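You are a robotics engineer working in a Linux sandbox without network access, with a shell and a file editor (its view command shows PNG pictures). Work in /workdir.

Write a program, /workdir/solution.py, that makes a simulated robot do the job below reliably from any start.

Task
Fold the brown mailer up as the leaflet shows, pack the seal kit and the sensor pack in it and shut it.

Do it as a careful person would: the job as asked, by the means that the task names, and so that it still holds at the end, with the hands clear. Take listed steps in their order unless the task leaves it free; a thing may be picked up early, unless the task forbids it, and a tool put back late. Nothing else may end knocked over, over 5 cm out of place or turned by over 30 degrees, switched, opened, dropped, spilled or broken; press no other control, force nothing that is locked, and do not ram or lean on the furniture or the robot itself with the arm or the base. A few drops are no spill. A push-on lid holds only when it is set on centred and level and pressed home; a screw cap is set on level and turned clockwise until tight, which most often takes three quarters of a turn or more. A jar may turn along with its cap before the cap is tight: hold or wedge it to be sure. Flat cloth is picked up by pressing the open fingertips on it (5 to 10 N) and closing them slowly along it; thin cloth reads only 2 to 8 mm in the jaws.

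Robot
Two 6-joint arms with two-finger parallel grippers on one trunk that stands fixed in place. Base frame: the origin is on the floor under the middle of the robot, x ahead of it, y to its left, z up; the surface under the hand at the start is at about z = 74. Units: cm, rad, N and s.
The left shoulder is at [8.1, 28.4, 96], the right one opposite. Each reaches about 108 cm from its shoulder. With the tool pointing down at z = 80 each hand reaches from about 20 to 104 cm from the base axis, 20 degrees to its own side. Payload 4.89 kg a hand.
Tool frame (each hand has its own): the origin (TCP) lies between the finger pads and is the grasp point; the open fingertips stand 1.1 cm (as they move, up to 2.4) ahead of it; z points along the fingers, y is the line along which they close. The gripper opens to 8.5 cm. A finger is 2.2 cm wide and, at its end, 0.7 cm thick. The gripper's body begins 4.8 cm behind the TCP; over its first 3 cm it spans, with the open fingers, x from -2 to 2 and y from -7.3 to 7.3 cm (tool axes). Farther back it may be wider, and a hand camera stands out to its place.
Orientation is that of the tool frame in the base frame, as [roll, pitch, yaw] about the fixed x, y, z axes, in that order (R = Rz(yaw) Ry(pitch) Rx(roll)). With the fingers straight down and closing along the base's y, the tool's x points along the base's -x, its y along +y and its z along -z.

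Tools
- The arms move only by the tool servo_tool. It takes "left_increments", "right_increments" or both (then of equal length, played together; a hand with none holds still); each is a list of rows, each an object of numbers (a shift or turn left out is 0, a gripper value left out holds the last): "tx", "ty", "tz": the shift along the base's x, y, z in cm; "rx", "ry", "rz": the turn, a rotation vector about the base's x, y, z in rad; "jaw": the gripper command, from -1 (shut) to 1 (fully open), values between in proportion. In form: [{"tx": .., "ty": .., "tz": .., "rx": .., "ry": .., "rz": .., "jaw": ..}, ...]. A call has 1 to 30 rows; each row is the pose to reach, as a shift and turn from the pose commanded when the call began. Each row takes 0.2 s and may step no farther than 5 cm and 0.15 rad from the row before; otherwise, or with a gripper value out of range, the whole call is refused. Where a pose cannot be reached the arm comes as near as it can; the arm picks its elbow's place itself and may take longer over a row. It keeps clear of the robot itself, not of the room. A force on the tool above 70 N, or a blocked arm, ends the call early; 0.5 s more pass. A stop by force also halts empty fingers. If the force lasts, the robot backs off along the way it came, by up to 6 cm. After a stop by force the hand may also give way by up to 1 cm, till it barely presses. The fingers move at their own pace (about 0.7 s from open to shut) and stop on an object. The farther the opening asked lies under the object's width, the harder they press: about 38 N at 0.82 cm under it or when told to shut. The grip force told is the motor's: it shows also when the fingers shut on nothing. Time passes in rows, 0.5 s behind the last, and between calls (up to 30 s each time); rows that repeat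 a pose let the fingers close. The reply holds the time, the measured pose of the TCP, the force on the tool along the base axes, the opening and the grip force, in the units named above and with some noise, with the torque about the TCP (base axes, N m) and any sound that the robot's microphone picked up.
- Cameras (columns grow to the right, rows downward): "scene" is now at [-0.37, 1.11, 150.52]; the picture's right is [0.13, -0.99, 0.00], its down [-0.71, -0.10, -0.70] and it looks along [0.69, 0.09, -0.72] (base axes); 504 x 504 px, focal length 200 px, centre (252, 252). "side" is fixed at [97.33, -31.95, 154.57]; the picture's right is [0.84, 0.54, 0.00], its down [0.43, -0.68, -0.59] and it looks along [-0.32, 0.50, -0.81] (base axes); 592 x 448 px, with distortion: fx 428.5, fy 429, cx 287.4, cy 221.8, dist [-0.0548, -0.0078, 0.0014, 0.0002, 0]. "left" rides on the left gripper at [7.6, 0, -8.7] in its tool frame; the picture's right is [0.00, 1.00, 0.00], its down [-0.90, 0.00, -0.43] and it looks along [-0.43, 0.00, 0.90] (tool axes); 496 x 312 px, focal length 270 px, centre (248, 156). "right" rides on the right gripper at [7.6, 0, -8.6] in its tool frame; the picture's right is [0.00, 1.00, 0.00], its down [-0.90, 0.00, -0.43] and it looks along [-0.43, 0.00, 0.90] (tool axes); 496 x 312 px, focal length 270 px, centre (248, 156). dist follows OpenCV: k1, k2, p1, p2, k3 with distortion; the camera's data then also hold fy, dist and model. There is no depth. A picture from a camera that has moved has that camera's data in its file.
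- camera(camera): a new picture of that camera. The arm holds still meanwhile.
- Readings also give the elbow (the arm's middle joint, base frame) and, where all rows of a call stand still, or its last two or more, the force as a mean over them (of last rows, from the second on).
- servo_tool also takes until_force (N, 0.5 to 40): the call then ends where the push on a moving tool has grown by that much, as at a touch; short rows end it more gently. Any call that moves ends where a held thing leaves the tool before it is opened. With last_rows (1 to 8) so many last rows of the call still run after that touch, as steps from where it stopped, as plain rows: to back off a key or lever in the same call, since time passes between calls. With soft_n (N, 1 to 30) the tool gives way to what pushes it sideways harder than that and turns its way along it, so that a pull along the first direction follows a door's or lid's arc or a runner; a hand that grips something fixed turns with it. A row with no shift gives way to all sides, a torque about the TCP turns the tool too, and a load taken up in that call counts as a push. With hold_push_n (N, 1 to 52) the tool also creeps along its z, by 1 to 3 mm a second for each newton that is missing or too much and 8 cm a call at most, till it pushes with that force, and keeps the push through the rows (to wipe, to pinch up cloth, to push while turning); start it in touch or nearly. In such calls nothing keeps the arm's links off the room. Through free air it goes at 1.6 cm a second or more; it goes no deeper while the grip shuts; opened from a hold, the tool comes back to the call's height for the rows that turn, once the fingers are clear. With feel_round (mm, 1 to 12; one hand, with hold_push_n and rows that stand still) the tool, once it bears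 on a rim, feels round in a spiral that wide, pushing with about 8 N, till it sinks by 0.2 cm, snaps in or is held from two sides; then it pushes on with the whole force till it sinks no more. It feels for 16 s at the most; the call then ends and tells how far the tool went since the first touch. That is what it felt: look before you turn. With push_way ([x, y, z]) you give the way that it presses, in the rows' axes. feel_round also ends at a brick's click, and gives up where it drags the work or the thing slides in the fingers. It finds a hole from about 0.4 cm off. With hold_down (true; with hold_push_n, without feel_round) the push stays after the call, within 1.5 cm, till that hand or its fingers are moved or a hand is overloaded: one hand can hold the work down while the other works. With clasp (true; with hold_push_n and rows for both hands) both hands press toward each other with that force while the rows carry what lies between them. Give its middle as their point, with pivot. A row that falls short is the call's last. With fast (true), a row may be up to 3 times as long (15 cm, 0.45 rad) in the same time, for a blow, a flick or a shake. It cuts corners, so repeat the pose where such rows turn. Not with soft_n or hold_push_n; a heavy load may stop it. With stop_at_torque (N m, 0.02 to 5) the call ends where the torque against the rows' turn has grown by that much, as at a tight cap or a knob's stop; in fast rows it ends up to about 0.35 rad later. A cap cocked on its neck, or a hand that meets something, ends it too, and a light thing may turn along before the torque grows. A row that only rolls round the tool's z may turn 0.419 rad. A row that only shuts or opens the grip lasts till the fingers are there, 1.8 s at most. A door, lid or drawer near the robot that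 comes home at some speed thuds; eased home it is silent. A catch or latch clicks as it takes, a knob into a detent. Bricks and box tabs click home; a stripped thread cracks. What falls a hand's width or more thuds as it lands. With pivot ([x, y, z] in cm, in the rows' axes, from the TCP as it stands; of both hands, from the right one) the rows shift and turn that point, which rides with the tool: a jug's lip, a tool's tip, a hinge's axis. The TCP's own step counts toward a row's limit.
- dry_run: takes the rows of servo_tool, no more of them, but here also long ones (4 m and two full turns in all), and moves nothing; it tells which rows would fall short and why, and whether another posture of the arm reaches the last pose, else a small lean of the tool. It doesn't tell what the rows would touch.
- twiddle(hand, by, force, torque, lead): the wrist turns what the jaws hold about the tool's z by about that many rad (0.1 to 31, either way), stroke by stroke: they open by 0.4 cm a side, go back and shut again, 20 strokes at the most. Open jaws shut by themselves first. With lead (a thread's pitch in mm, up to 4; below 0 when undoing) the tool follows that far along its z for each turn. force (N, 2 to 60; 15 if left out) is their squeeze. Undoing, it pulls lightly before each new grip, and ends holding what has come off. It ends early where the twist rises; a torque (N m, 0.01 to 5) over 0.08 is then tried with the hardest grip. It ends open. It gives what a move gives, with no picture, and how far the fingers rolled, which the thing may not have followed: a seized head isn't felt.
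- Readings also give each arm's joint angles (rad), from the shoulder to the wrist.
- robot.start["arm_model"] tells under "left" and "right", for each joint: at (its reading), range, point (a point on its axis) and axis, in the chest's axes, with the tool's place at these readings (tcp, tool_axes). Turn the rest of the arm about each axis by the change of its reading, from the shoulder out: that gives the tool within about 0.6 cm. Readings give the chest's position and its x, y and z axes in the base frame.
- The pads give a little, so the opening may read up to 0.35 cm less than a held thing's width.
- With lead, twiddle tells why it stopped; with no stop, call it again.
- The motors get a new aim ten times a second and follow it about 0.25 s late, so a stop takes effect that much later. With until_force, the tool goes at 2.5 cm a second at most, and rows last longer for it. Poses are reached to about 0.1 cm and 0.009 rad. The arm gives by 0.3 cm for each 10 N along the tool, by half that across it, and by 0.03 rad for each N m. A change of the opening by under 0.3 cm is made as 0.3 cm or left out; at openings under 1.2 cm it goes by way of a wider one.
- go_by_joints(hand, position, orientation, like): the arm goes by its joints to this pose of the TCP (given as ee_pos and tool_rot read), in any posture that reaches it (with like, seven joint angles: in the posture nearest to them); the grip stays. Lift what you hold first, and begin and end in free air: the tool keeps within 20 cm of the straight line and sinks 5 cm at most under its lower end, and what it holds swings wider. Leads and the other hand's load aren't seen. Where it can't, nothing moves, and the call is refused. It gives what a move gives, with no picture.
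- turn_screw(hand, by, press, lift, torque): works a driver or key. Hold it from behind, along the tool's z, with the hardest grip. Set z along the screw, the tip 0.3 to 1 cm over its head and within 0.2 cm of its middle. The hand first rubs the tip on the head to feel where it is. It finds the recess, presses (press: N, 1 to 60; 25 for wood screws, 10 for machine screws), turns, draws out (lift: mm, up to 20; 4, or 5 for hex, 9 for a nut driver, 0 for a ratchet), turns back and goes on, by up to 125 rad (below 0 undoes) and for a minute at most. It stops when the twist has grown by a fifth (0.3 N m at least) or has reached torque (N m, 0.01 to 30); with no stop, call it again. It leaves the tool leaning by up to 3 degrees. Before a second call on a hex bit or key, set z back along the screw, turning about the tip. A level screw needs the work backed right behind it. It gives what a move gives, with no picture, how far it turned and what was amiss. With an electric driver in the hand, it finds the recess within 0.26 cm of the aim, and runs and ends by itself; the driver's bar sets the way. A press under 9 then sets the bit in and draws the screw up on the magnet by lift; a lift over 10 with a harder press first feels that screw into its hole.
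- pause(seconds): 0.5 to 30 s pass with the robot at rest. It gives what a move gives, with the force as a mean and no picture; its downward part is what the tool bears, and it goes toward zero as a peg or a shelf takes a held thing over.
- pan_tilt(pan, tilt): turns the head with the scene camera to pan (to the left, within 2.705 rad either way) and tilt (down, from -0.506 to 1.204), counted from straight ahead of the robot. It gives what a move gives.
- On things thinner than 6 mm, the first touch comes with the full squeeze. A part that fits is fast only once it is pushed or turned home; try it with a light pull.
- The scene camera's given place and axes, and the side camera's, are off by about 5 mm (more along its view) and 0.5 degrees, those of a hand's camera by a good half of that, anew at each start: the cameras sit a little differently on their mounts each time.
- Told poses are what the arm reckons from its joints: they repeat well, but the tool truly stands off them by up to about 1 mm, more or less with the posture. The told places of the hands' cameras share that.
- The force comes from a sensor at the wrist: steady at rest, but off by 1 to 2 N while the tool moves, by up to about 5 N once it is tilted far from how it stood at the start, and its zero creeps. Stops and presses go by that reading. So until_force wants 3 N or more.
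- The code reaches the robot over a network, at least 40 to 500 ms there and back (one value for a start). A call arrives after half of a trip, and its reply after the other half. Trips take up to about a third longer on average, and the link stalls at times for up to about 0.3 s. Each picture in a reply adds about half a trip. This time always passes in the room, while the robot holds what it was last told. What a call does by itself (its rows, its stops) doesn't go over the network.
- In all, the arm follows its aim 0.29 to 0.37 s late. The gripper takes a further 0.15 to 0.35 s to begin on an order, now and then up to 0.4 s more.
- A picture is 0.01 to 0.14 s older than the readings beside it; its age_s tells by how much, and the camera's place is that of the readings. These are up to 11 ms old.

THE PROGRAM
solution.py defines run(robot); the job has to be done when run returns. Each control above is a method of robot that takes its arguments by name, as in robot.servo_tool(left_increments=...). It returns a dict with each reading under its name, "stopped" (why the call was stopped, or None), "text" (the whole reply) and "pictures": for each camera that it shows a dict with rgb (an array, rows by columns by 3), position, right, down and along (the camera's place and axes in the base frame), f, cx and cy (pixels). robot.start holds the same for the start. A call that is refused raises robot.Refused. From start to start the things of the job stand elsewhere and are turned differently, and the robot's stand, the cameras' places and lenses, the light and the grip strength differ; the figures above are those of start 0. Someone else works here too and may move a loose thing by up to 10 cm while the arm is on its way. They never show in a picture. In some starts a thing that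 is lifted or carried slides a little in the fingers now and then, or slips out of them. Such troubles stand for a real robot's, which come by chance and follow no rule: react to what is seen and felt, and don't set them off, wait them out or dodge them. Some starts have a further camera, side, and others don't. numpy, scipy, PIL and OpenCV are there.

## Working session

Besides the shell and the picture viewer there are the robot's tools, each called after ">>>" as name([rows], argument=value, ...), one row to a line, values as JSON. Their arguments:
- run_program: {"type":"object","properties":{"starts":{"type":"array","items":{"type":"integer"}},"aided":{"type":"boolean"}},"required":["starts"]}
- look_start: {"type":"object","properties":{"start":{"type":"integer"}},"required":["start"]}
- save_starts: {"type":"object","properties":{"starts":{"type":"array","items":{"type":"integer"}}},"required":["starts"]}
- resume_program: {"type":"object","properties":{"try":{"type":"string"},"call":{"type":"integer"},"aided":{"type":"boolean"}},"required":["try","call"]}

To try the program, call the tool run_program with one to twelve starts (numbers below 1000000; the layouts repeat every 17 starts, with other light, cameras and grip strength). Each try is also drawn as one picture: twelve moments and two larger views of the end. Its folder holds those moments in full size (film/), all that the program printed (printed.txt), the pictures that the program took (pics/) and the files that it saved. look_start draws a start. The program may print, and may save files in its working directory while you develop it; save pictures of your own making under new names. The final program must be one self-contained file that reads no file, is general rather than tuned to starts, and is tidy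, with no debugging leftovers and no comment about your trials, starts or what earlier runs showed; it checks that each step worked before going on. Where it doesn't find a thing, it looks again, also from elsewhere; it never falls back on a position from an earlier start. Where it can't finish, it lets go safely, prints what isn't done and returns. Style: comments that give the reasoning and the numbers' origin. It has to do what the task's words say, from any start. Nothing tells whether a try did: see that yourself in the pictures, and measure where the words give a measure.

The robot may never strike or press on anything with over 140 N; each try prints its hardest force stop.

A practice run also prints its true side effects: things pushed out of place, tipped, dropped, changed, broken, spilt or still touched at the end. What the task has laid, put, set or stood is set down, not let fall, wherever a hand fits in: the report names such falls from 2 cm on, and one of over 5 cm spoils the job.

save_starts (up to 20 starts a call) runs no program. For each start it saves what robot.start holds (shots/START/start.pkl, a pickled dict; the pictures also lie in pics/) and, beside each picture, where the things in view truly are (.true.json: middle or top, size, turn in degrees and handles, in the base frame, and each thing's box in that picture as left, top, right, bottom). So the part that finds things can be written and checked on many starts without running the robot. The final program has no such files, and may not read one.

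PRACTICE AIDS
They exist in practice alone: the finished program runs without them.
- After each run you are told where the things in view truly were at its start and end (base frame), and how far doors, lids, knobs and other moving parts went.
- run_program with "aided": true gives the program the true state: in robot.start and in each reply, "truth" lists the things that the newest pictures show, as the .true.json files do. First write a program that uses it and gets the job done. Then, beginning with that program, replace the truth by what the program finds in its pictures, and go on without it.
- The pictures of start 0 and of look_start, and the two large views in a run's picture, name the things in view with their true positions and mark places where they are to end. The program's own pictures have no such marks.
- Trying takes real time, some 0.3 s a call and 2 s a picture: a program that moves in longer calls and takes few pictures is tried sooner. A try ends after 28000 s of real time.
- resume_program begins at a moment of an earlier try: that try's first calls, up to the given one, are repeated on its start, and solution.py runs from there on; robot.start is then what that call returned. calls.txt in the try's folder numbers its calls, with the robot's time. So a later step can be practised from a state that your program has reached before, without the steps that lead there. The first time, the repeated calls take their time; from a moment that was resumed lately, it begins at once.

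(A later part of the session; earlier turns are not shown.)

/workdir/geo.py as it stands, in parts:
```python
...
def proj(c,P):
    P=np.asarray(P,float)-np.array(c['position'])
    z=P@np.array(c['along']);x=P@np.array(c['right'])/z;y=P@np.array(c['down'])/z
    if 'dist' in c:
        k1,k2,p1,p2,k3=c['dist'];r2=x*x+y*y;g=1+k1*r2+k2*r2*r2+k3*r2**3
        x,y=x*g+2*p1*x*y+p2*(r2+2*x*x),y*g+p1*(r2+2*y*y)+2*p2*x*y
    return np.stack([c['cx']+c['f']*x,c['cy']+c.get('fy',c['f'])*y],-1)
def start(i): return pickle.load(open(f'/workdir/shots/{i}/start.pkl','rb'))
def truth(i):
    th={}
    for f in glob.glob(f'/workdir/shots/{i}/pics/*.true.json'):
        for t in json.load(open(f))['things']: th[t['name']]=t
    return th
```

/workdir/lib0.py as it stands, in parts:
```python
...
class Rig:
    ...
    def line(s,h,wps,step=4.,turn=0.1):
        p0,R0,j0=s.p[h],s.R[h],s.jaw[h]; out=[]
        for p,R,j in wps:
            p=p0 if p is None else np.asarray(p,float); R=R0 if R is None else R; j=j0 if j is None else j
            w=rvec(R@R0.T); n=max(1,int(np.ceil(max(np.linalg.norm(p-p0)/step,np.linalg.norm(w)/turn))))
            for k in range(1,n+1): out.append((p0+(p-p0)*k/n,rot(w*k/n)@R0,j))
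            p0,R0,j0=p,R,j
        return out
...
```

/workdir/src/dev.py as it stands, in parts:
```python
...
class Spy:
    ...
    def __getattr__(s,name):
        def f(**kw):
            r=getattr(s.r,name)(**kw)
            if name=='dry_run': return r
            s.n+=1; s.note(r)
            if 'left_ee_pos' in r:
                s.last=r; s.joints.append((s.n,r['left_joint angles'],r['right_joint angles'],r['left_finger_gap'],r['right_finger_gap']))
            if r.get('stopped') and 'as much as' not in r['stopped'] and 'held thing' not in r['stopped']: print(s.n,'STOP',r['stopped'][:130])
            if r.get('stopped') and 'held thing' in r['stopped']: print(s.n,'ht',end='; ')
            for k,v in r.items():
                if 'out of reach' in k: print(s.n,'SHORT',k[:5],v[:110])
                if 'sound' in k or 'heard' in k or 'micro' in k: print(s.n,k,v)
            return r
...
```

```bash
cd /workdir; cat geo.py sim.py; cat kin.py | head -70; python3 - <<'EOF'
from geo import *
for i in range(17):
    T=truth(i); s=start(i)
    print(i, [(t['name'][:6],t.get('centre'),t.get('yaw')) for t in T.values() if t['name'] in ('brown mailer','seal kit','sensor pack')] if isinstance(T,dict) else type(T), list(s['pictures']))
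EOF
```

```text
import numpy as np, cv2, pickle, json, glob
def ray(c,u,v):
    fy=c.get('fy',c['f'])
    if 'dist' in c:
        K=np.array([[c['f'],0,c['cx']],[0,fy,c['cy']],[0,0,1.]])
        x,y=cv2.undistortPoints(np.array([[[u,v]]],float),K,np.array(c['dist'],float))[0,0]
    else: x,y=(u-c['cx'])/c['f'],(v-c['cy'])/fy
    d=np.array(c['along'])+x*np.array(c['right'])+y*np.array(c['down'])
    return np.array(c['position'],float),d/np.linalg.norm(d)
def onz(c,u,v,z):
    o,d=ray(c,u,v); return o+d*(z-o[2])/d[2]
def tri(*rays):
    A=np.zeros((3,3));b=np.zeros(3)
    for o,d in rays:
        M=np.eye(3)-np.outer(d,d);A+=M;b+=M@o
    return np.linalg.solve(A,b)
def proj(c,P):
    P=np.asarray(P,float)-np.array(c['position'])
    z=P@np.array(c['along']);x=P@np.array(c['right'])/z;y=P@np.array(c['down'])/z
    if 'dist' in c:
        k1,k2,p1,p2,k3=c['dist'];r2=x*x+y*y;g=1+k1*r2+k2*r2*r2+k3*r2**3
        x,y=x*g+2*p1*x*y+p2*(r2+2*x*x),y*g+p1*(r2+2*y*y)+2*p2*x*y
    return np.stack([c['cx']+c['f']*x,c['cy']+c.get('fy',c['f'])*y],-1)
def start(i): return pickle.load(open(f'/workdir/shots/{i}/start.pkl','rb'))
def truth(i):
    th={}
    for f in glob.glob(f'/workdir/shots/{i}/pics/*.true.json'):
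        for t in json.load(open(f))['things']: th[t['name']]=t
    return th
import glob
exec(''.join(open(p).read() for p in sorted(glob.glob('/workdir/src/[a-z]_*.py'))))
np.set_printoptions(suppress=True,precision=2,linewidth=200)
def _prism(poly,hx,d=0.3):
    poly=np.array(poly,float); out=[]
    lo,hi=poly.min(0),poly.max(0)
    for a,b in zip(poly,np.roll(poly,-1,0)):
        for f in np.linspace(0,1,int(np.linalg.norm(b-a)/d)+2):
            for x in np.linspace(-hx,hx,int(2*hx/d)+2): out.append((x,*(a+f*(b-a))))
    for y in np.arange(lo[0],hi[0],d*1.5):
        for z in np.arange(lo[1],hi[1],d*1.5):
            if cv2.pointPolygonTest(poly.astype(np.float32),(float(y),float(z)),False)>0: out+= [(hx,y,z),(-hx,y,z)]
    return np.array(out)
_G={}
def gripper(gap):
    k=round(gap,1)
    if k in _G: return _G[k]
    t=tip_ahead(gap); g=gap/2; ky=np.interp(gap,[0,2.1,4.3,8.5],[5.9,6.1,6.3,6.9]); kz=np.interp(gap,[0,4.3,8.5],[-6.2,-7.2,-8.4])
    P={}
    for s,n in ((1,'+'),(-1,'-')):
        m=np.array([1,s,1])
        P['pad'+n]=_prism([(g,t),(g+.7,t),(g+.7,t-3.75),(g,t-3.75)],1.1)*m
        P['fing'+n]=_prism([(g+.7,t-.6),(g+1.25,t-.6),(g+2.9,t-4.4),(g+2.9,t-5.2),(g+.1,t-4.6),(g+.1,t-3.75)],1.3)*m
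        P['link'+n]=_prism([(g+2.9,t-4.4),(ky,kz+.4),(ky-.3,kz-.5),(3,-8.5),(3,-6),(g+2,t-5)],1.1)*m
        P['spr'+n]=_prism([(g+.1,t-3.9),(g+1.3,t-3.9),(1.9,-8),(.7,-8)],1.95)*m
    P['palm']=_prism([(1.8,-4.6),(3.7,-7),(3.7,-8.5),(-3.7,-8.5),(-3.7,-7),(-1.8,-4.6)],1.9,0.5)
    a=np.linspace(0,2*np.pi,40); P['body']=np.array([(r*np.cos(b),r*np.sin(b),z) for b in a for z,r in [(-8.2,2.5),(-8.2,3.75)]+[(z,4.0) for z in np.arange(-9,-27,-1.)]])
    P['box']=_prism([(1.6,-7.6),(1.6,-12),(-1.6,-12),(-1.6,-7.6)],1.1,0.5)+[-3.6,0,0]
    P['cam']=_prism([(2.2,-7.8),(2.2,-12),(-2.2,-12),(-2.2,-7.8)],1.6,0.5)+[8.2,0,0]
    _G[k]=P; return P
def pdist(name,pl,Q):
    R,t=pl[name]; q=(Q-t)@R; poly=np.array(PANELS[name][3],float); a=poly; b=np.roll(poly,-1,0)
    p=q[:,None,:2]; e=b-a; f=np.clip(((p-a)*e).sum(-1)/((e*e).sum(-1)+1e-9),0,1); d=np.linalg.norm(p-a-f[...,None]*e,axis=-1).min(1)
    x,y=q[:,0:1],q[:,1:2]; ins=(((a[:,1]>y)!=(b[:,1]>y))&(x<a[:,0]+(y-a[:,1])*e[:,0]/(e[:,1]+1e-12))).sum(1)%2==1
    dz=np.abs(q[:,2]-CARD/2)-CARD/2
    return np.where(ins,dz,np.hypot(d,np.maximum(dz,0)))
def check(pose,ang,box=None,lim=0.6,skip=()):
    box=box or Frame(); p,R,gap=pose; pl=fold(ang); out=[]
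    G={k:box.local(p+v@R.T) for k,v in gripper(gap).items()}
    for n in list(PANELS)+['table']:
        if n in skip: continue
        d=min(((v[:,2].min() if n=='table' else pdist(n,pl,v).min()),k) for k,v in G.items())
        if d[0]<lim: out.append(f'{n}:{d[1]} {d[0]:.2f}')
    return '; '.join(out)
def draw(items,fn,s=14,views=((0,2),(1,2),(0,1)),box=None,lim=((-24,24),(-16,18),(-2,26))):
    """items: list of (angles,[poses])"""
    box=box or Frame(); rows=[]
    for ang,poses in items:
        pl=fold(ang); ims=[]
        for i,j in views:
            im=np.full((int(max(l[1]-l[0] for l in lim[1:])*s),int((lim[i][1]-lim[i][0])*s),3),255,np.uint8)
            px=lambda Q:np.c_[(Q[:,i]-lim[i][0])*s,im.shape[0]-(Q[:,j]-lim[j][0])*s].astype(np.int32)
            for (p,R,gap),c in zip(poses,((200,120,0),(0,140,0))):
                for v in gripper(gap).values():
                    u=px(box.local(p+v@R.T)); u=u[(u>=0).all(1)&(u[:,0]<im.shape[1])&(u[:,1]<im.shape[0])]; im[u[:,1],u[:,0]]=c
            for n,(R,t) in pl.items():
                for z in (0,CARD): cv2.polylines(im,[px(np.array([(*q,z) for q in PANELS[n][3]])@R.T+t)],True,(0,0,200),1)
            cv2.rectangle(im,(0,0),(im.shape[1]-1,im.shape[0]-1),(0,0,0)); ims.append(im)
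        rows.append(np.hstack(ims))
    cv2.imwrite(fn,np.vstack(rows))
def arms_clear(pl,pr):
    import kin
    ql,el=kin.ARM['left'].reach(pl[0],pl[1]); qr,er=kin.ARM['right'].reach(pr[0],pr[1])
    c=kin.clear(ql,qr,pl[2]/4.25-1,pr[2]/4.25-1)
    return f'err {el:.1f} {er:.1f} clear {c[0]:.1f} {c[1]}/{c[2]} low {kin.low("left",ql)[0]:.0f} {kin.low("right",qr)[0]:.0f}'
from scipy.spatial import cKDTree
def gg(a,b):
    A=np.vstack([a[0]+v@a[1].T for v in gripper(a[2]).values()]); B=np.vstack([b[0]+v@b[1].T for v in gripper(b[2]).values()])
    return round(float(cKDTree(A).query(B[::3])[0].min()),1)
from lib0 import *
import geo
AM=geo.start(0)['arm_model']; IDX=[0,1,3,4,5,6]
def hat(a): return np.array([[0,-a[2],a[1]],[a[2],0,-a[0]],[-a[1],a[0],0]])
class Arm:
    def __init__(s,h):
        m=AM[h]; s.h=h; s.q0=np.array(m['at'])[IDX]; s.pt=np.array(m['point'])[IDX]+[0,0,96]; s.ax=np.array([unit(a) for a in np.array(m['axis'])[IDX]])
        s.lim=np.array(m['range'])[IDX]; s.tcp=np.array(m['tcp'])+[0,0,96]; s.R0=np.array(m['tool_axes']).T; s.K=[hat(a) for a in s.ax]
    def fk(s,q):
        R=np.eye(3);t=np.zeros(3);P=[];A=[]
        for i in range(6):
            P.append(R@s.pt[i]+t);A.append(R@s.ax[i])
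            d=q[i]-s.q0[i];K=s.K[i];r=np.eye(3)+np.sin(d)*K+(1-np.cos(d))*K@K
            t=t+R@(s.pt[i]-r@s.pt[i]);R=R@r
        return R@s.tcp+t,R@s.R0,np.array(P),np.array(A)
    def ik(s,p,R,q,it=30):
        q=np.array(q,float)
        for _ in range(it):
            p0,R0,P,A=s.fk(q); e=np.r_[p-p0,30*rvec(R@R0.T)]
            if e@e<1e-4: break
            J=np.vstack([np.cross(A,p0-P).T,30*A.T]); dq=J.T@np.linalg.solve(J@J.T+1.0*np.eye(6),e)
            q=np.clip(q+dq*min(1,0.4/np.abs(dq).max()),s.lim[:,0],s.lim[:,1])
        return q,np.linalg.norm(e)
    def reach(s,p,R,q=None):
        """follow a straight line from the start posture, as the servo would"""
        q=s.q0 if q is None else q; p0,R0,_,_=s.fk(q); w=rvec(R@R0.T)
        for k in (0.25,0.5,0.75): q,_=s.ik(p0+(p-p0)*k,rot(w*k)@R0,q,4)
        return s.ik(p,R,q)
    def caps(s,q,j=-1):
        p,R,P,A=s.fk(q); T=lambda *v:p+R@np.array(v,float); g=(j+1)*2.125
        w2=P[4]; w3=T(0,0,-24.2); w1=P[3]; u=unit(w2-w1)
        wk=np.interp(j,[-1,0,1],[5.2,5.7,6.3])
        return {'upper':(P[1],P[2]+(P[1]-P[2])@A[1]*A[1],6),'elb':(P[2],P[2]+1.35*((P[1]-P[2])@A[1])*A[1],6.5),'fore':(P[2],P[3],4.5),'w1':(w1-5*u,w1+5*u,4.5),'w12':(w1,w2,4.2),'w2':(w2-2.5*unit(w3-w2),w3,4.2),'w3':(T(0,0,-27),T(0,0,-13),4.0),
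          'body':(T(0,0,-13),T(0,0,-8),3.0),'box':(T(-3.3,0,-9),T(-3.3,0,-11),1.9),'cam':(T(4,0,-12),T(8.3,0,-10),1.7),'kn':(T(0,-wk,-6.5),T(0,wk,-6.5),1.6),
          'ka':(T(0,wk,-6.5),T(0,g+2,-3),1.4),'kb':(T(0,-wk,-6.5),T(0,-g-2,-3),1.4),'fa':(T(0,g+.6,-3),T(0,g+.5,1),1.1),'fb':(T(0,-g-.6,-3),T(0,-g-.5,1),1.1)}
def segd(a,b,c,d):
    u,v,w=b-a,d-c,a-c;A,B,C,D,E=u@u,u@v,v@v,u@w,v@w;den=A*C-B*B
    s=np.clip((B*E-C*D)/den,0,1) if den>1e-9 else 0;t=np.clip((B*s+E)/C,0,1);s=np.clip((B*t-D)/A,0,1)
    return np.linalg.norm(w+s*u-t*v)
ARM={h:Arm(h) for h in ('left','right')}
def clear(ql,qr,jl=-1,jr=-1):
    a,b=ARM['left'].caps(ql,jl),ARM['right'].caps(qr,jr)
    return min((segd(x[0],x[1],y[0],y[1])-x[2]-y[2],n,m) for n,x in a.items() for m,y in b.items())
def low(h,q,j=-1):
    return min((min(c[0][2],c[1][2])-c[2]-74,n) for n,c in ARM[h].caps(q,j).items() if n[0] not in 'fk' or n=='fore')
if __name__=='__main__':
    ql=np.array([0.403, 1.281, 0.0, 0.442, 1.3, 1.471, 0.227])[IDX]; qr=np.array([0.702, 0.728, 0.0, 2.005, 3.267, 2.103, 0.703])[IDX]
    print(ARM['left'].fk(ql)[0],ARM['right'].fk(qr)[0],clear(ql,qr,0.6,0))
0 [('brown ', [72.9, 17.4, 74.1], 177.0), ('seal k', [66.8, 38.9, 74.8], 111.0), ('sensor', [78.9, -12.9, 74.8], 53.0)] ['scene', 'right', 'left', 'side']
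1 [('brown ', [62.0, 2.3, 74.1], -156.0), ('seal k', [70.3, 38.4, 74.8], 25.0), ('sensor', [59.4, -27.9, 74.8], 119.0)] ['scene', 'right', 'left', 'side']
2 [('brown ', [78.4, -1.3, 74.1], -69.0), ('seal k', [81.7, 33.3, 74.8], 139.0), ('sensor', [77.5, -25.6, 74.8], 5.0)] ['scene', 'right', 'left', 'side']
3 [('brown ', [62.1, -1.8, 74.1], -99.0), ('seal k', [66.8, 29.9, 74.8], -10.0), ('sensor', [63.5, -27.0, 74.8], -110.0)] ['scene', 'right', 'left', 'side']
4 [('brown ', [67.7, 4.4, 74.1], -135.0), ('seal k', [61.0, 32.6, 74.8], 32.0), ('sensor', [64.8, -36.9, 74.8], -2.0)] ['scene', 'right', 'left', 'side']
5 [('brown ', [83.6, 2.9, 74.1], 55.0), ('seal k', [67.7, 37.4, 74.8], -110.0), ('sensor', [75.0, -28.9, 74.8], -80.0)] ['scene', 'right', 'left', 'side']
6 [('brown ', [76.7, -12.5, 74.1], -59.0), ('seal k', [76.0, 22.2, 74.8], -5.0), ('sensor', [87.9, -48.4, 74.8], -30.0)] ['scene', 'right', 'left', 'side']
7 [('brown ', [67.2, -2.6, 74.1], -28.0), ('seal k', [75.2, 31.1, 74.8], -91.0), ('sensor', [64.9, -17.6, 74.8], -39.0)] ['scene', 'right', 'left', 'side']
8 [('brown ', [73.3, -7.2, 74.1], -73.0), ('seal k', [71.9, 19.6, 74.8], 139.0), ('sensor', [88.6, -26.4, 74.8], -168.0)] ['scene', 'right', 'left', 'side']
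9 [('brown ', [74.2, 10.0, 74.1], -160.0), ('seal k', [72.3, 35.1, 74.8], 110.0), ('sensor', [71.2, -20.1, 74.8], 92.0)] ['scene', 'right', 'left', 'side']
10 [('brown ', [73.0, 8.9, 74.1], -155.0), ('seal k', [67.1, 32.0, 74.8], -27.0), ('sensor', [79.7, -33.4, 74.8], -66.0)] ['scene', 'right', 'left', 'side']
11 [('brown ', [72.1, 0.1, 74.1], 46.0), ('seal k', [63.2, 36.2, 74.8], -123.0), ('sensor', [72.6, -24.4, 74.8], -141.0)] ['scene', 'right', 'left', 'side']
12 [('brown ', [59.0, 4.7, 74.1], -50.0), ('seal k', [64.6, 34.1, 74.8], -155.0), ('sensor', [82.1, -28.5, 74.8], -145.0)] ['scene', 'right', 'left', 'side']
13 [('brown ', [67.8, 6.5, 74.1], 12.0), ('seal k', [57.2, 45.6, 74.8], -43.0), ('sensor', [64.9, -14.2, 74.8], 34.0)] ['scene', 'right', 'left', 'side']
14 [('brown ', [75.0, 8.7, 74.1], 17.0), ('seal k', [56.0, 31.1, 74.8], -80.0), ('sensor', [60.1, -17.8, 74.8], -168.0)] ['scene', 'right', 'left', 'side']
15 [('brown ', [69.4, -3.9, 74.1], -100.0), ('seal k', [59.7, 21.6, 74.8], -148.0), ('sensor', [73.8, -27.1, 74.8], -168.0)] ['scene', 'right', 'left', 'side']
16 [('brown ', [70.3, 10.4, 74.1], -108.0), ('seal k', [78.6, 37.4, 74.8], 168.0), ('sensor', [78.4, -23.5, 74.8], 130.0)] ['scene', 'right', 'left', 'side']
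```

View /workdir/my/scenes.png

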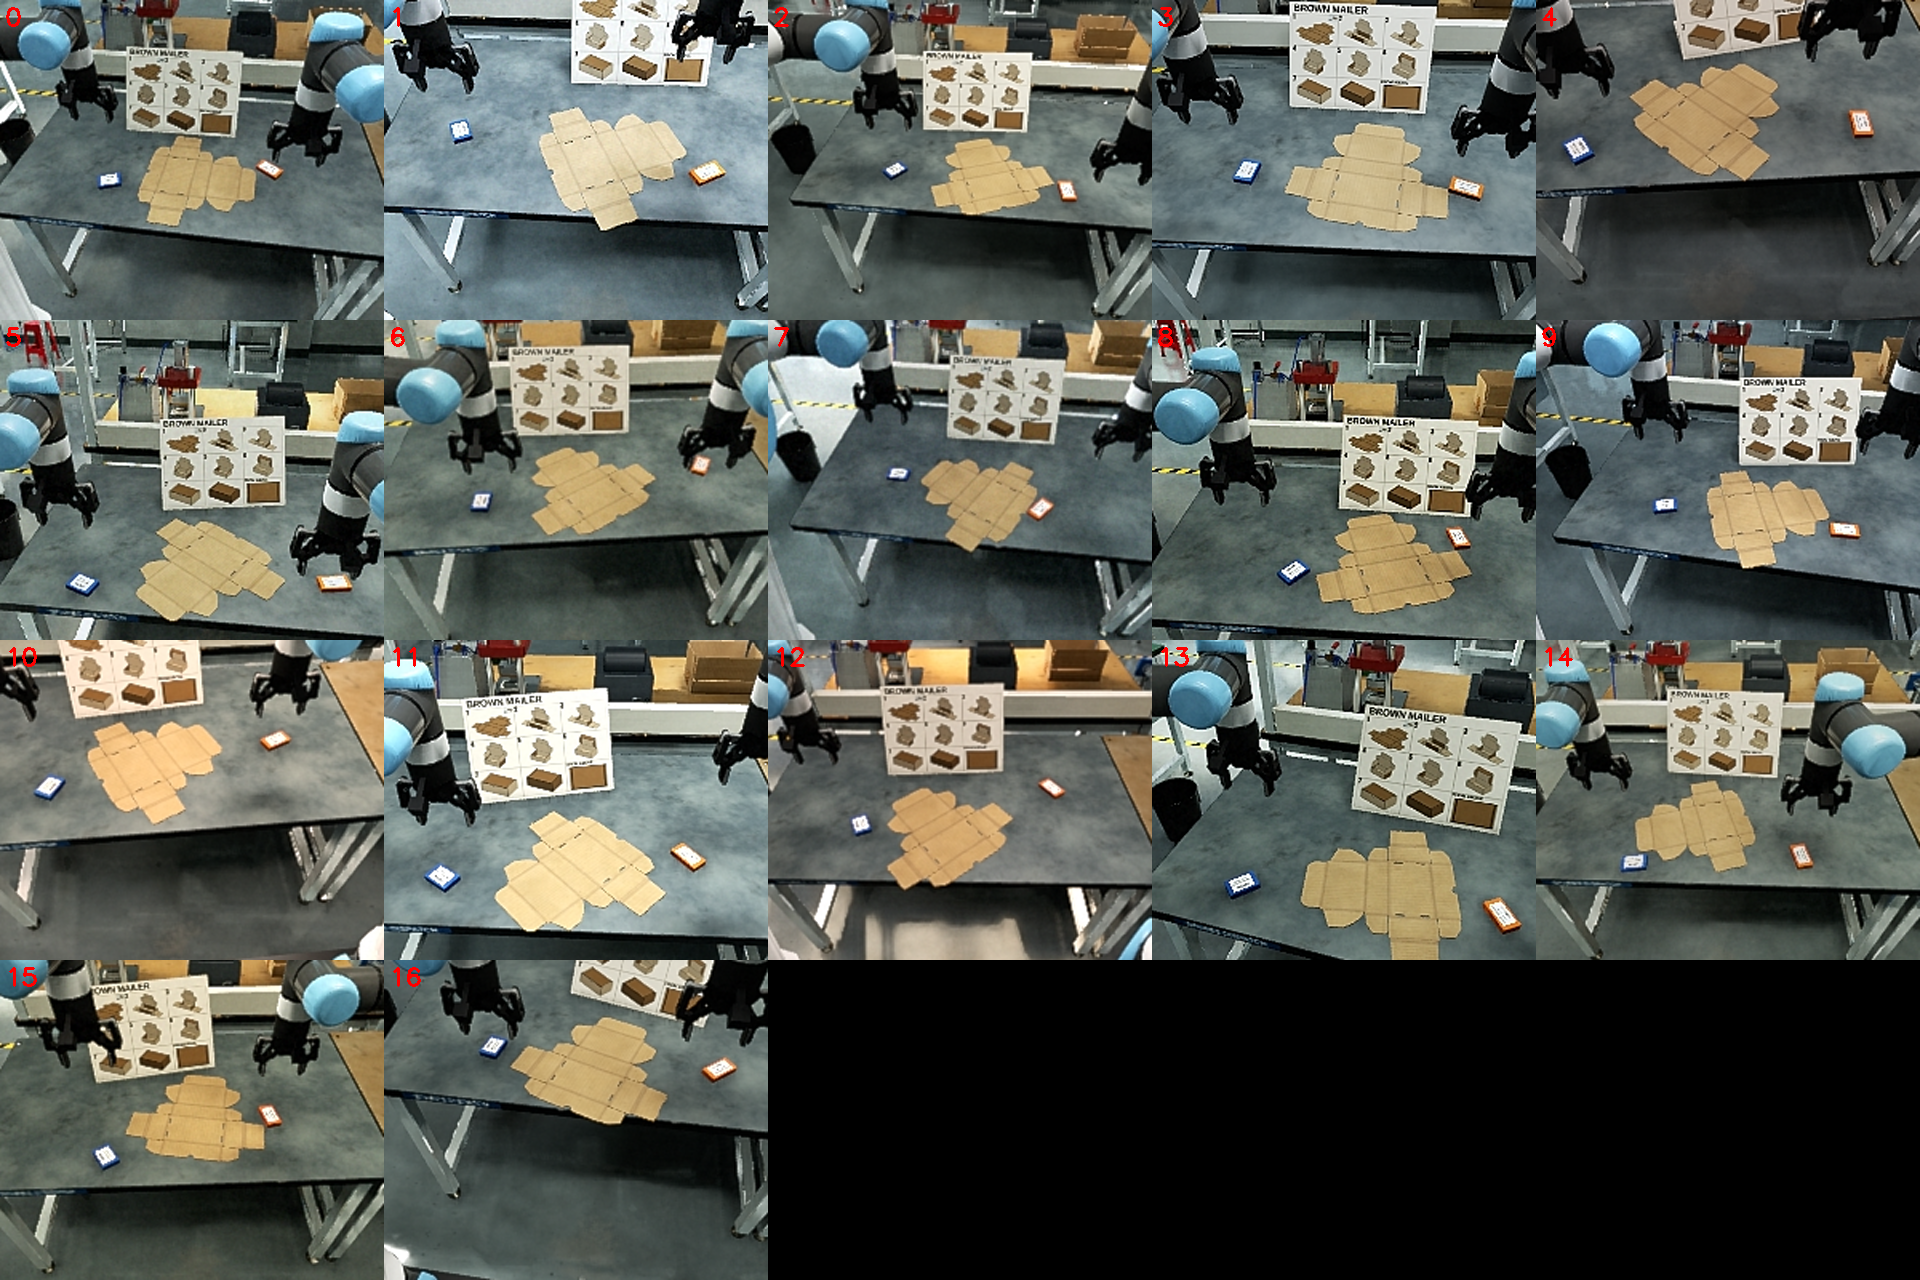

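```bash
cd /workdir && cat rect.py; python3 - <<'EOF'
from geo import *
ims=[]
for i in range(17):
    c=start(i)['pictures']['scene']
    s=3; xs=np.arange(125,25,-1/s); ys=np.arange(75,-75,-1/s)
    P=np.stack([*np.meshgrid(xs,ys,indexing='ij'),np.full((len(xs),len(ys)),74.)],-1)
    uv=proj(c,P).astype(np.float32)
    im=cv2.remap(np.ascontiguousarray(c['rgb'][...,::-1]),uv[...,0],uv[...,1],cv2.INTER_CUBIC)
    for x in (50,100): cv2.line(im,(0,(125-x)*s),(12,(125-x)*s),(0,0,255))
    for y in (-50,0,50): cv2.line(im,((75-y)*s,288),((75-y)*s,299),(0,0,255))
    cv2.putText(im,f"{i} f{c['f']:.0f}",(3,18),0,.6,(0,255,255),2); ims.append(im)
ims+= [ims[0]*0]*3
cv2.imwrite('my/tops.png',np.vstack([np.hstack(ims[k:k+4]) for k in range(0,20,4)]))
print([ (k,{a:(b.shape if a=='rgb' else np.round(b,2).tolist() if not isinstance(b,str) else b) for a,b in v.items()}) for k,v in start(4)['pictures'].items() if k in('left','scene')])
for i in range(17):
    s=start(i); P=s['pictures']; print(i,P['left']['rgb'].shape,round(P['left']['f']),round(P['right']['f']),'dist' in P['left'],'dist' in P['scene'],P['scene']['rgb'].shape,np.round(P['scene']['position']),np.round(s['left_ee_pos']),np.round(s['right_ee_pos']))
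EOF
```

```text
from geo import *
def rect(c,cx,cy,yaw,x0,x1,y0,y1,s,z=74.3):
    X,Y=np.meshgrid(np.arange(x0,x1,1/s),np.arange(y1,y0,-1/s))
    a=np.radians(yaw)
    P=np.stack([cx+np.cos(a)*X-np.sin(a)*Y,cy+np.sin(a)*X+np.cos(a)*Y,0*X+z],-1)
    uv=proj(c,P).astype(np.float32)-0.5
    return cv2.remap(c['rgb'],uv[...,0],uv[...,1],cv2.INTER_CUBIC)
def grid(im,x0,x1,y0,y1,s,step=2):
    im=im.copy()
    for x in range(int(np.ceil(x0)),int(x1)+1):
        for y in range(int(np.ceil(y0)),int(y1)+1):
            cv2.circle(im,(int((x-x0)*s),int((y1-y)*s)),2 if x%5==0 and y%5==0 else 1,(255,0,0) if x%5==0 or y%5==0 else (0,0,255),-1)
        if x%step==0: cv2.putText(im,str(x),(int((x-x0)*s)-8,12),0,0.45,(255,255,0),1)
    for y in range(int(np.ceil(y0)),int(y1)+1):
        if y%step==0: cv2.putText(im,str(y),(0,int((y1-y)*s)+4),0,0.45,(255,255,0),1)
    return im
[('scene', {'position': [-1.26, -0.42, 149.2], 'right': [-0.06, -1.0, 0.0], 'down': [-0.82, 0.05, -0.56], 'along': [0.56, -0.03, -0.83], 'f': 247.5, 'cx': 252.0, 'cy': 252.0, 'age_s': 0.12, 'rgb': (504, 504, 3)}), ('left', {'position': [48.86, 24.42, 106.22], 'right': [0.0, 1.0, -0.0], 'down': [0.9, -0.0, 0.43], 'along': [0.43, -0.0, -0.9], 'f': 269.5, 'cx': 248.0, 'cy': 156.0, 'age_s': 0.1, 'rgb': (312, 496, 3)})]
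0 (312, 496, 3) 270 270 False False (504, 504, 3) [ -0.   1. 151.] [ 64.  37. 102.] [ 54. -14. 102.]
1 (312, 496, 3) 270 270 False False (504, 504, 3) [ -1.   0. 150.] [ 57.  31. 102.] [ 66. -20. 104.]
2 (312, 496, 3) 270 270 False False (504, 504, 3) [ -0.   1. 151.] [ 65.  26. 106.] [ 54. -28. 103.]
3 (312, 496, 3) 270 270 False False (504, 504, 3) [ -1.   0. 150.] [ 57.  30. 101.] [ 51. -23. 100.]
4 (312, 496, 3) 270 270 False False (504, 504, 3) [ -1.  -0. 149.] [57. 24. 98.] [ 52. -22. 107.]
5 (312, 496, 3) 270 270 False False (504, 504, 3) [  0.   1. 152.] [ 59.  33. 103.] [ 53. -18. 101.]
6 (312, 496, 3) 270 270 False False (504, 504, 3) [ -0.  -1. 151.] [ 61.  14. 101.] [ 56. -33. 102.]
7 (312, 496, 3) 270 270 False False (504, 504, 3) [ -1.   1. 150.] [ 67.  28. 103.] [ 63. -32. 100.]
8 (312, 496, 3) 270 270 False False (504, 504, 3) [  0.   1. 152.] [ 64.  27. 104.] [ 61. -25. 106.]
9 (312, 496, 3) 270 270 False False (504, 504, 3) [ -0.   1. 151.] [ 65.  30. 106.] [ 66. -21. 107.]
10 (312, 496, 3) 270 270 False False (504, 504, 3) [ -1.  -1. 149.] [ 55.  28. 108.] [ 65. -27.  98.]
11 (312, 496, 3) 270 270 False False (504, 504, 3) [  0.   0. 151.] [58. 28. 99.] [ 63. -29. 107.]
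12 (312, 496, 3) 270 270 False False (504, 504, 3) [ -0.   0. 150.] [68. 41. 98.] [ 42. -59. 114.]
13 (312, 496, 3) 270 270 False False (504, 504, 3) [ -0.   2. 151.] [ 61.  41. 102.] [ 66. -23. 104.]
14 (312, 496, 3) 270 270 False False (504, 504, 3) [ -0.   0. 151.] [63. 35. 98.] [ 54. -16. 100.]
15 (312, 496, 3) 270 270 False False (504, 504, 3) [ -1.  -0. 150.] [ 59.  19. 108.] [ 66. -24.  99.]
16 (312, 496, 3) 270 270 False False (504, 504, 3) [ -1.   1. 149.] [57. 28. 99.] [ 54. -14. 105.]
```

View /workdir/my/tops.png

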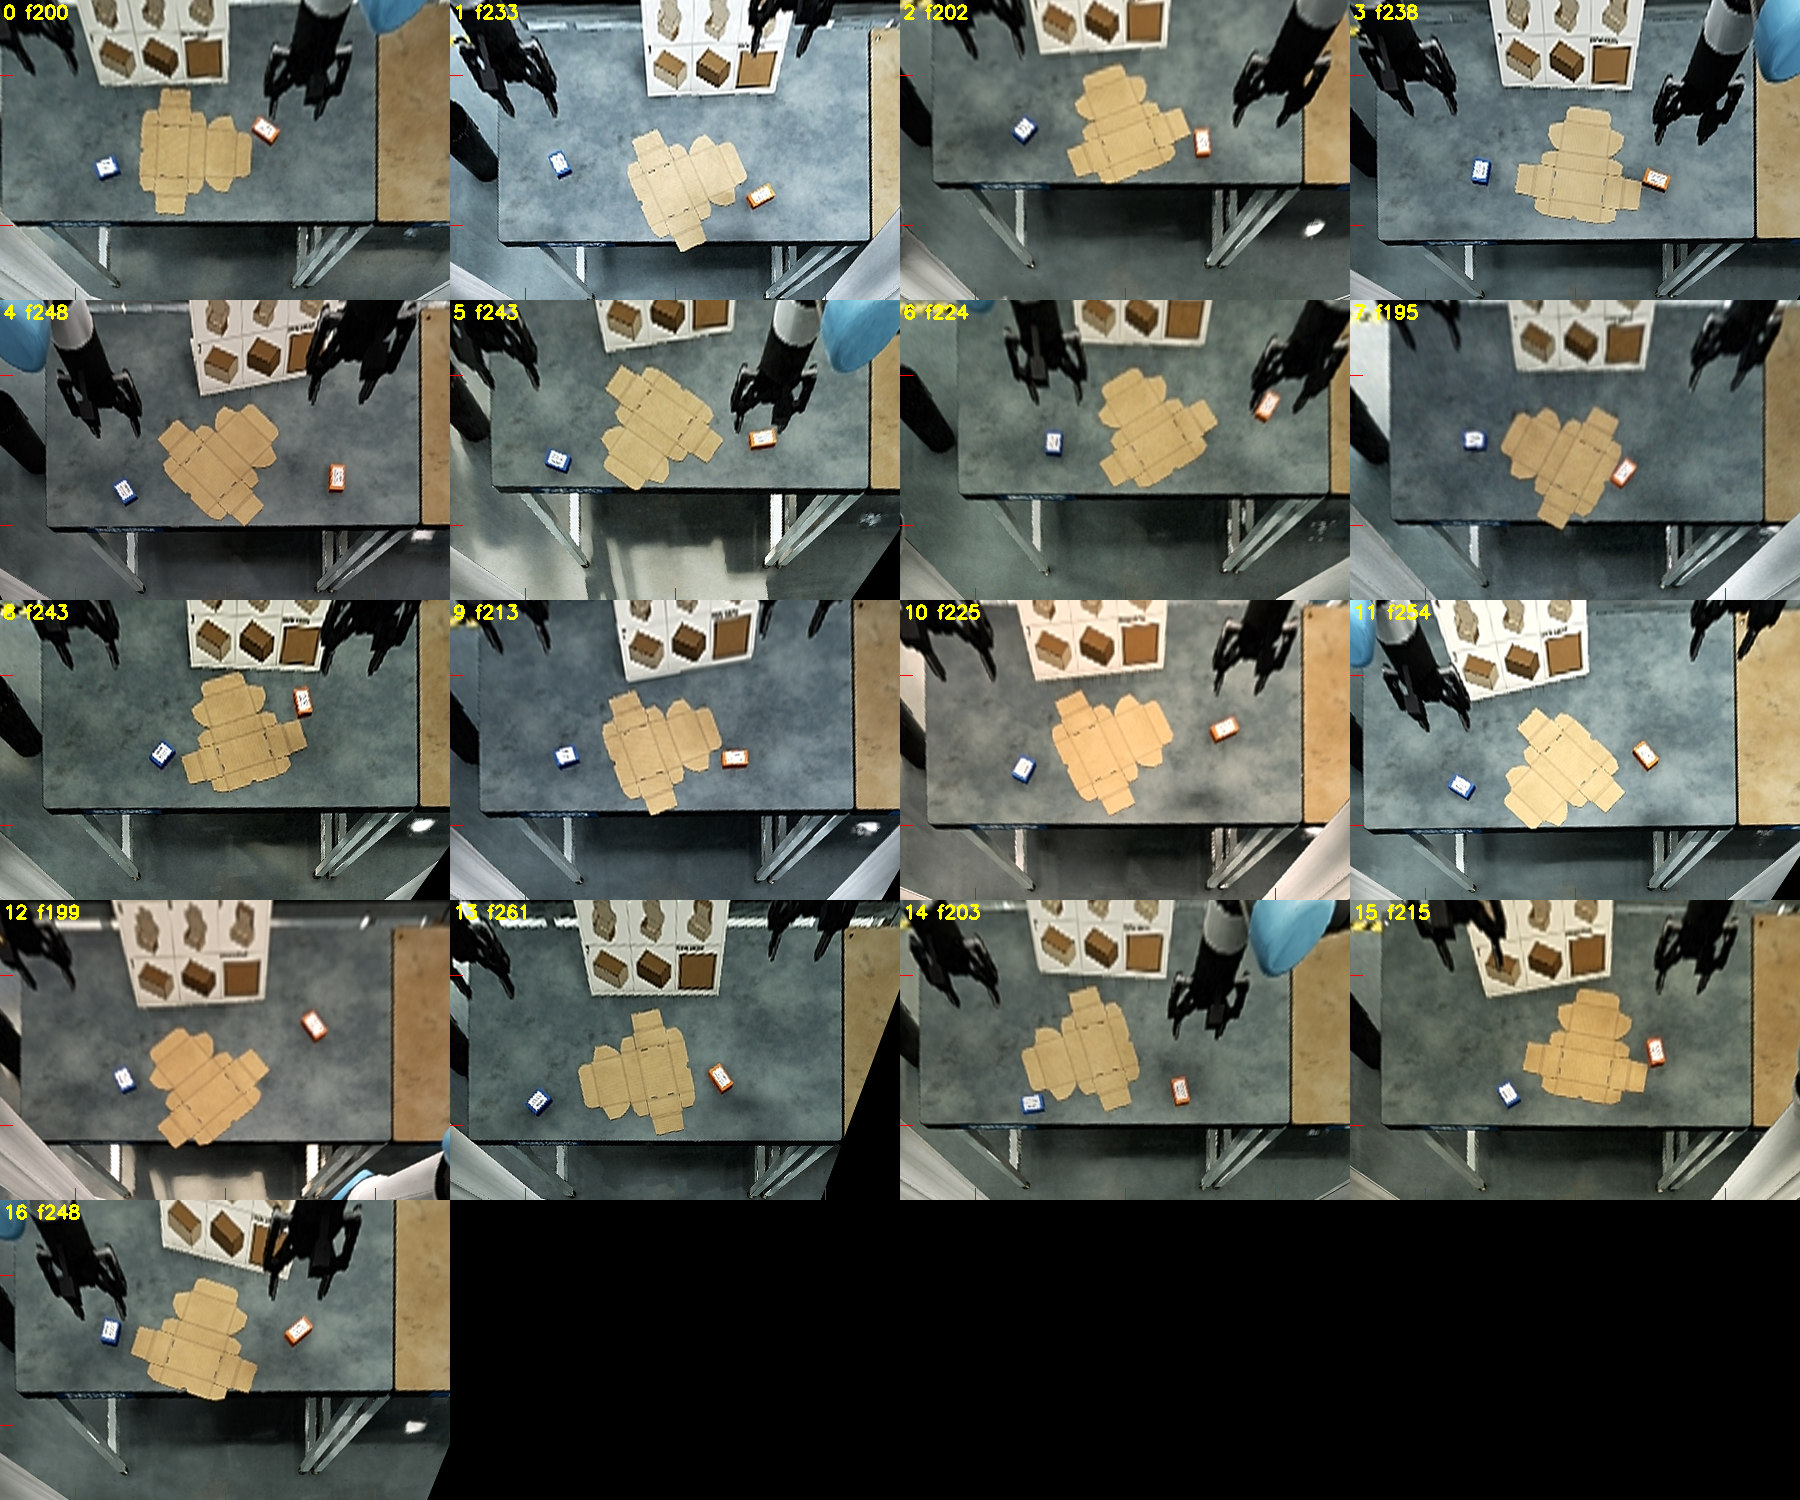

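>>> save_starts(starts=[17,18,19,20,21,22,23,24,25,26,27,28,29,30,31,32,33,34,35,36])

```text
shots/17: start.pkl, pics/000_scene.true.json, pics/000_right.true.json, pics/000_left.true.json, pics/000_side.true.json
shots/18: start.pkl, pics/000_scene.true.json, pics/000_right.true.json, pics/000_left.true.json, pics/000_side.true.json
shots/19: start.pkl, pics/000_scene.true.json, pics/000_right.true.json, pics/000_left.true.json, pics/000_side.true.json
shots/20: start.pkl, pics/000_scene.true.json, pics/000_right.true.json, pics/000_left.true.json, pics/000_side.true.json
shots/21: start.pkl, pics/000_scene.true.json, pics/000_right.true.json, pics/000_left.true.json, pics/000_side.true.json
shots/22: start.pkl, pics/000_scene.true.json, pics/000_right.true.json, pics/000_left.true.json, pics/000_side.true.json
shots/23: start.pkl, pics/000_scene.true.json, pics/000_right.true.json, pics/000_left.true.json, pics/000_side.true.json
shots/24: start.pkl, pics/000_scene.true.json, pics/000_right.true.json, pics/000_left.true.json, pics/000_side.true.json
shots/25: start.pkl, pics/000_scene.true.json, pics/000_right.true.json, pics/000_left.true.json, pics/000_side.true.json
shots/26: start.pkl, pics/000_scene.true.json, pics/000_right.true.json, pics/000_left.true.json, pics/000_side.true.json
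shots/27: start.pkl, pics/000_scene.true.json, pics/000_right.true.json, pics/000_left.true.json, pics/000_side.true.json
shots/28: start.pkl, pics/000_scene.true.json, pics/000_right.true.json, pics/000_left.true.json, pics/000_side.true.json
shots/29: start.pkl, pics/000_scene.true.json, pics/000_right.true.json, pics/000_left.true.json, pics/000_side.true.json
shots/30: start.pkl, pics/000_scene.true.json, pics/000_right.true.json, pics/000_left.true.json, pics/000_side.true.json
shots/31: start.pkl, pics/000_scene.true.json, pics/000_right.true.json, pics/000_left.true.json, pics/000_side.true.json
shots/32: start.pkl, pics/000_scene.true.json, pics/000_right.true.json, pics/000_left.true.json, pics/000_side.true.json
shots/33: start.pkl, pics/000_scene.true.json, pics/000_right.true.json, pics/000_left.true.json, pics/000_side.true.json
shots/34: start.pkl, pics/000_scene.true.json, pics/000_right.true.json, pics/000_left.true.json, pics/000_side.true.json
shots/35: start.pkl, pics/000_scene.true.json, pics/000_right.true.json, pics/000_left.true.json, pics/000_side.true.json
shots/36: start.pkl, pics/000_scene.true.json, pics/000_right.true.json, pics/000_left.true.json, pics/000_side.true.json
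```

```bash
cd /workdir && python3 - <<'EOF'
from geo import *
ims=[]
for i in range(17,37):
    T=truth(i); st=start(i)
    print(i,i%17,[(t.get('centre'),t.get('yaw'),t.get('size')) for t in T.values() if t['name'] in ('brown mailer','seal kit','sensor pack')], list(st['pictures'])[3:], round(st['pictures']['left']['f']))
    c=st['pictures']['scene']
    s=3; xs=np.arange(125,25,-1/s); ys=np.arange(75,-75,-1/s)
    P=np.stack([*np.meshgrid(xs,ys,indexing='ij'),np.full((len(xs),len(ys)),74.)],-1)
    uv=proj(c,P).astype(np.float32)
    im=cv2.remap(np.ascontiguousarray(c['rgb'][...,::-1]),uv[...,0],uv[...,1],cv2.INTER_CUBIC)
    cv2.putText(im,f"{i} f{c['f']:.0f}",(3,18),0,.6,(0,255,255),2); ims.append(im)
cv2.imwrite('my/tops2.png',np.vstack([np.hstack(ims[k:k+4]) for k in range(0,20,4)]))
EOF
```

```text
17 0 [([72.9, 17.4, 74.1], 177.0, [17.6, 10.5, 0.3]), ([66.8, 38.9, 74.8], 111.0, [7.2, 5.0, 1.6]), ([78.9, -12.9, 74.8], 53.0, [8.0, 4.4, 1.6])] ['side'] 270
18 1 [([62.0, 2.3, 74.1], -156.0, [17.6, 10.5, 0.3]), ([70.3, 38.4, 74.8], 25.0, [7.2, 5.0, 1.6]), ([59.4, -27.9, 74.8], 119.0, [8.0, 4.4, 1.6])] ['side'] 270
19 2 [([78.4, -1.3, 74.1], -69.0, [17.6, 10.5, 0.3]), ([81.7, 33.3, 74.8], 139.0, [7.2, 5.0, 1.6]), ([77.5, -25.6, 74.8], 5.0, [8.0, 4.4, 1.6])] ['side'] 270
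20 3 [([62.1, -1.8, 74.1], -99.0, [17.6, 10.5, 0.3]), ([66.8, 29.9, 74.8], -10.0, [7.2, 5.0, 1.6]), ([63.5, -27.0, 74.8], -110.0, [8.0, 4.4, 1.6])] ['side'] 270
21 4 [([67.7, 4.4, 74.1], -135.0, [17.6, 10.5, 0.3]), ([61.0, 32.6, 74.8], 32.0, [7.2, 5.0, 1.6]), ([64.8, -36.9, 74.8], -2.0, [8.0, 4.4, 1.6])] ['side'] 270
22 5 [([83.6, 2.9, 74.1], 55.0, [17.6, 10.5, 0.3]), ([67.7, 37.4, 74.8], -110.0, [7.2, 5.0, 1.6]), ([75.0, -28.9, 74.8], -80.0, [8.0, 4.4, 1.6])] ['side'] 270
23 6 [([76.7, -12.5, 74.1], -59.0, [17.6, 10.5, 0.3]), ([76.0, 22.2, 74.8], -5.0, [7.2, 5.0, 1.6]), ([87.9, -48.4, 74.8], -30.0, [8.0, 4.4, 1.6])] ['side'] 270
24 7 [([67.2, -2.6, 74.1], -28.0, [17.6, 10.5, 0.3]), ([75.2, 31.1, 74.8], -91.0, [7.2, 5.0, 1.6]), ([64.9, -17.6, 74.8], -39.0, [8.0, 4.4, 1.6])] ['side'] 270
25 8 [([73.3, -7.2, 74.1], -73.0, [17.6, 10.5, 0.3]), ([71.9, 19.6, 74.8], 139.0, [7.2, 5.0, 1.6]), ([88.6, -26.4, 74.8], -168.0, [8.0, 4.4, 1.6])] ['side'] 270
26 9 [([74.2, 10.0, 74.1], -160.0, [17.6, 10.5, 0.3]), ([72.3, 35.1, 74.8], 110.0, [7.2, 5.0, 1.6]), ([71.2, -20.1, 74.8], 92.0, [8.0, 4.4, 1.6])] ['side'] 270
27 10 [([73.0, 8.9, 74.1], -155.0, [17.6, 10.5, 0.3]), ([67.1, 32.0, 74.8], -27.0, [7.2, 5.0, 1.6]), ([79.7, -33.4, 74.8], -66.0, [8.0, 4.4, 1.6])] ['side'] 270
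28 11 [([72.1, 0.1, 74.1], 46.0, [17.6, 10.5, 0.3]), ([63.2, 36.2, 74.8], -123.0, [7.2, 5.0, 1.6]), ([72.6, -24.4, 74.8], -141.0, [8.0, 4.4, 1.6])] ['side'] 270
29 12 [([59.0, 4.7, 74.1], -50.0, [17.6, 10.5, 0.3]), ([64.6, 34.1, 74.8], -155.0, [7.2, 5.0, 1.6]), ([82.1, -28.5, 74.8], -145.0, [8.0, 4.4, 1.6])] ['side'] 270
30 13 [([67.8, 6.5, 74.1], 12.0, [17.6, 10.5, 0.3]), ([57.2, 45.6, 74.8], -43.0, [7.2, 5.0, 1.6]), ([64.9, -14.2, 74.8], 34.0, [8.0, 4.4, 1.6])] ['side'] 270
31 14 [([75.0, 8.7, 74.1], 17.0, [17.6, 10.5, 0.3]), ([56.0, 31.1, 74.8], -80.0, [7.2, 5.0, 1.6]), ([60.1, -17.8, 74.8], -168.0, [8.0, 4.4, 1.6])] ['side'] 270
32 15 [([69.4, -3.9, 74.1], -100.0, [17.6, 10.5, 0.3]), ([59.7, 21.6, 74.8], -148.0, [7.2, 5.0, 1.6]), ([73.8, -27.1, 74.8], -168.0, [8.0, 4.4, 1.6])] ['side'] 270
33 16 [([70.3, 10.4, 74.1], -108.0, [17.6, 10.5, 0.3]), ([78.6, 37.4, 74.8], 168.0, [7.2, 5.0, 1.6]), ([78.4, -23.5, 74.8], 130.0, [8.0, 4.4, 1.6])] ['side'] 270
34 0 [([72.9, 17.4, 74.1], 177.0, [17.6, 10.5, 0.3]), ([66.8, 38.9, 74.8], 111.0, [7.2, 5.0, 1.6]), ([78.9, -12.9, 74.8], 53.0, [8.0, 4.4, 1.6])] ['side'] 270
35 1 [([62.0, 2.3, 74.1], -156.0, [17.6, 10.5, 0.3]), ([70.3, 38.4, 74.8], 25.0, [7.2, 5.0, 1.6]), ([59.4, -27.9, 74.8], 119.0, [8.0, 4.4, 1.6])] ['side'] 270
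36 2 [([78.4, -1.3, 74.1], -69.0, [17.6, 10.5, 0.3]), ([81.7, 33.3, 74.8], 139.0, [7.2, 5.0, 1.6]), ([77.5, -25.6, 74.8], 5.0, [8.0, 4.4, 1.6])] ['side'] 270
```

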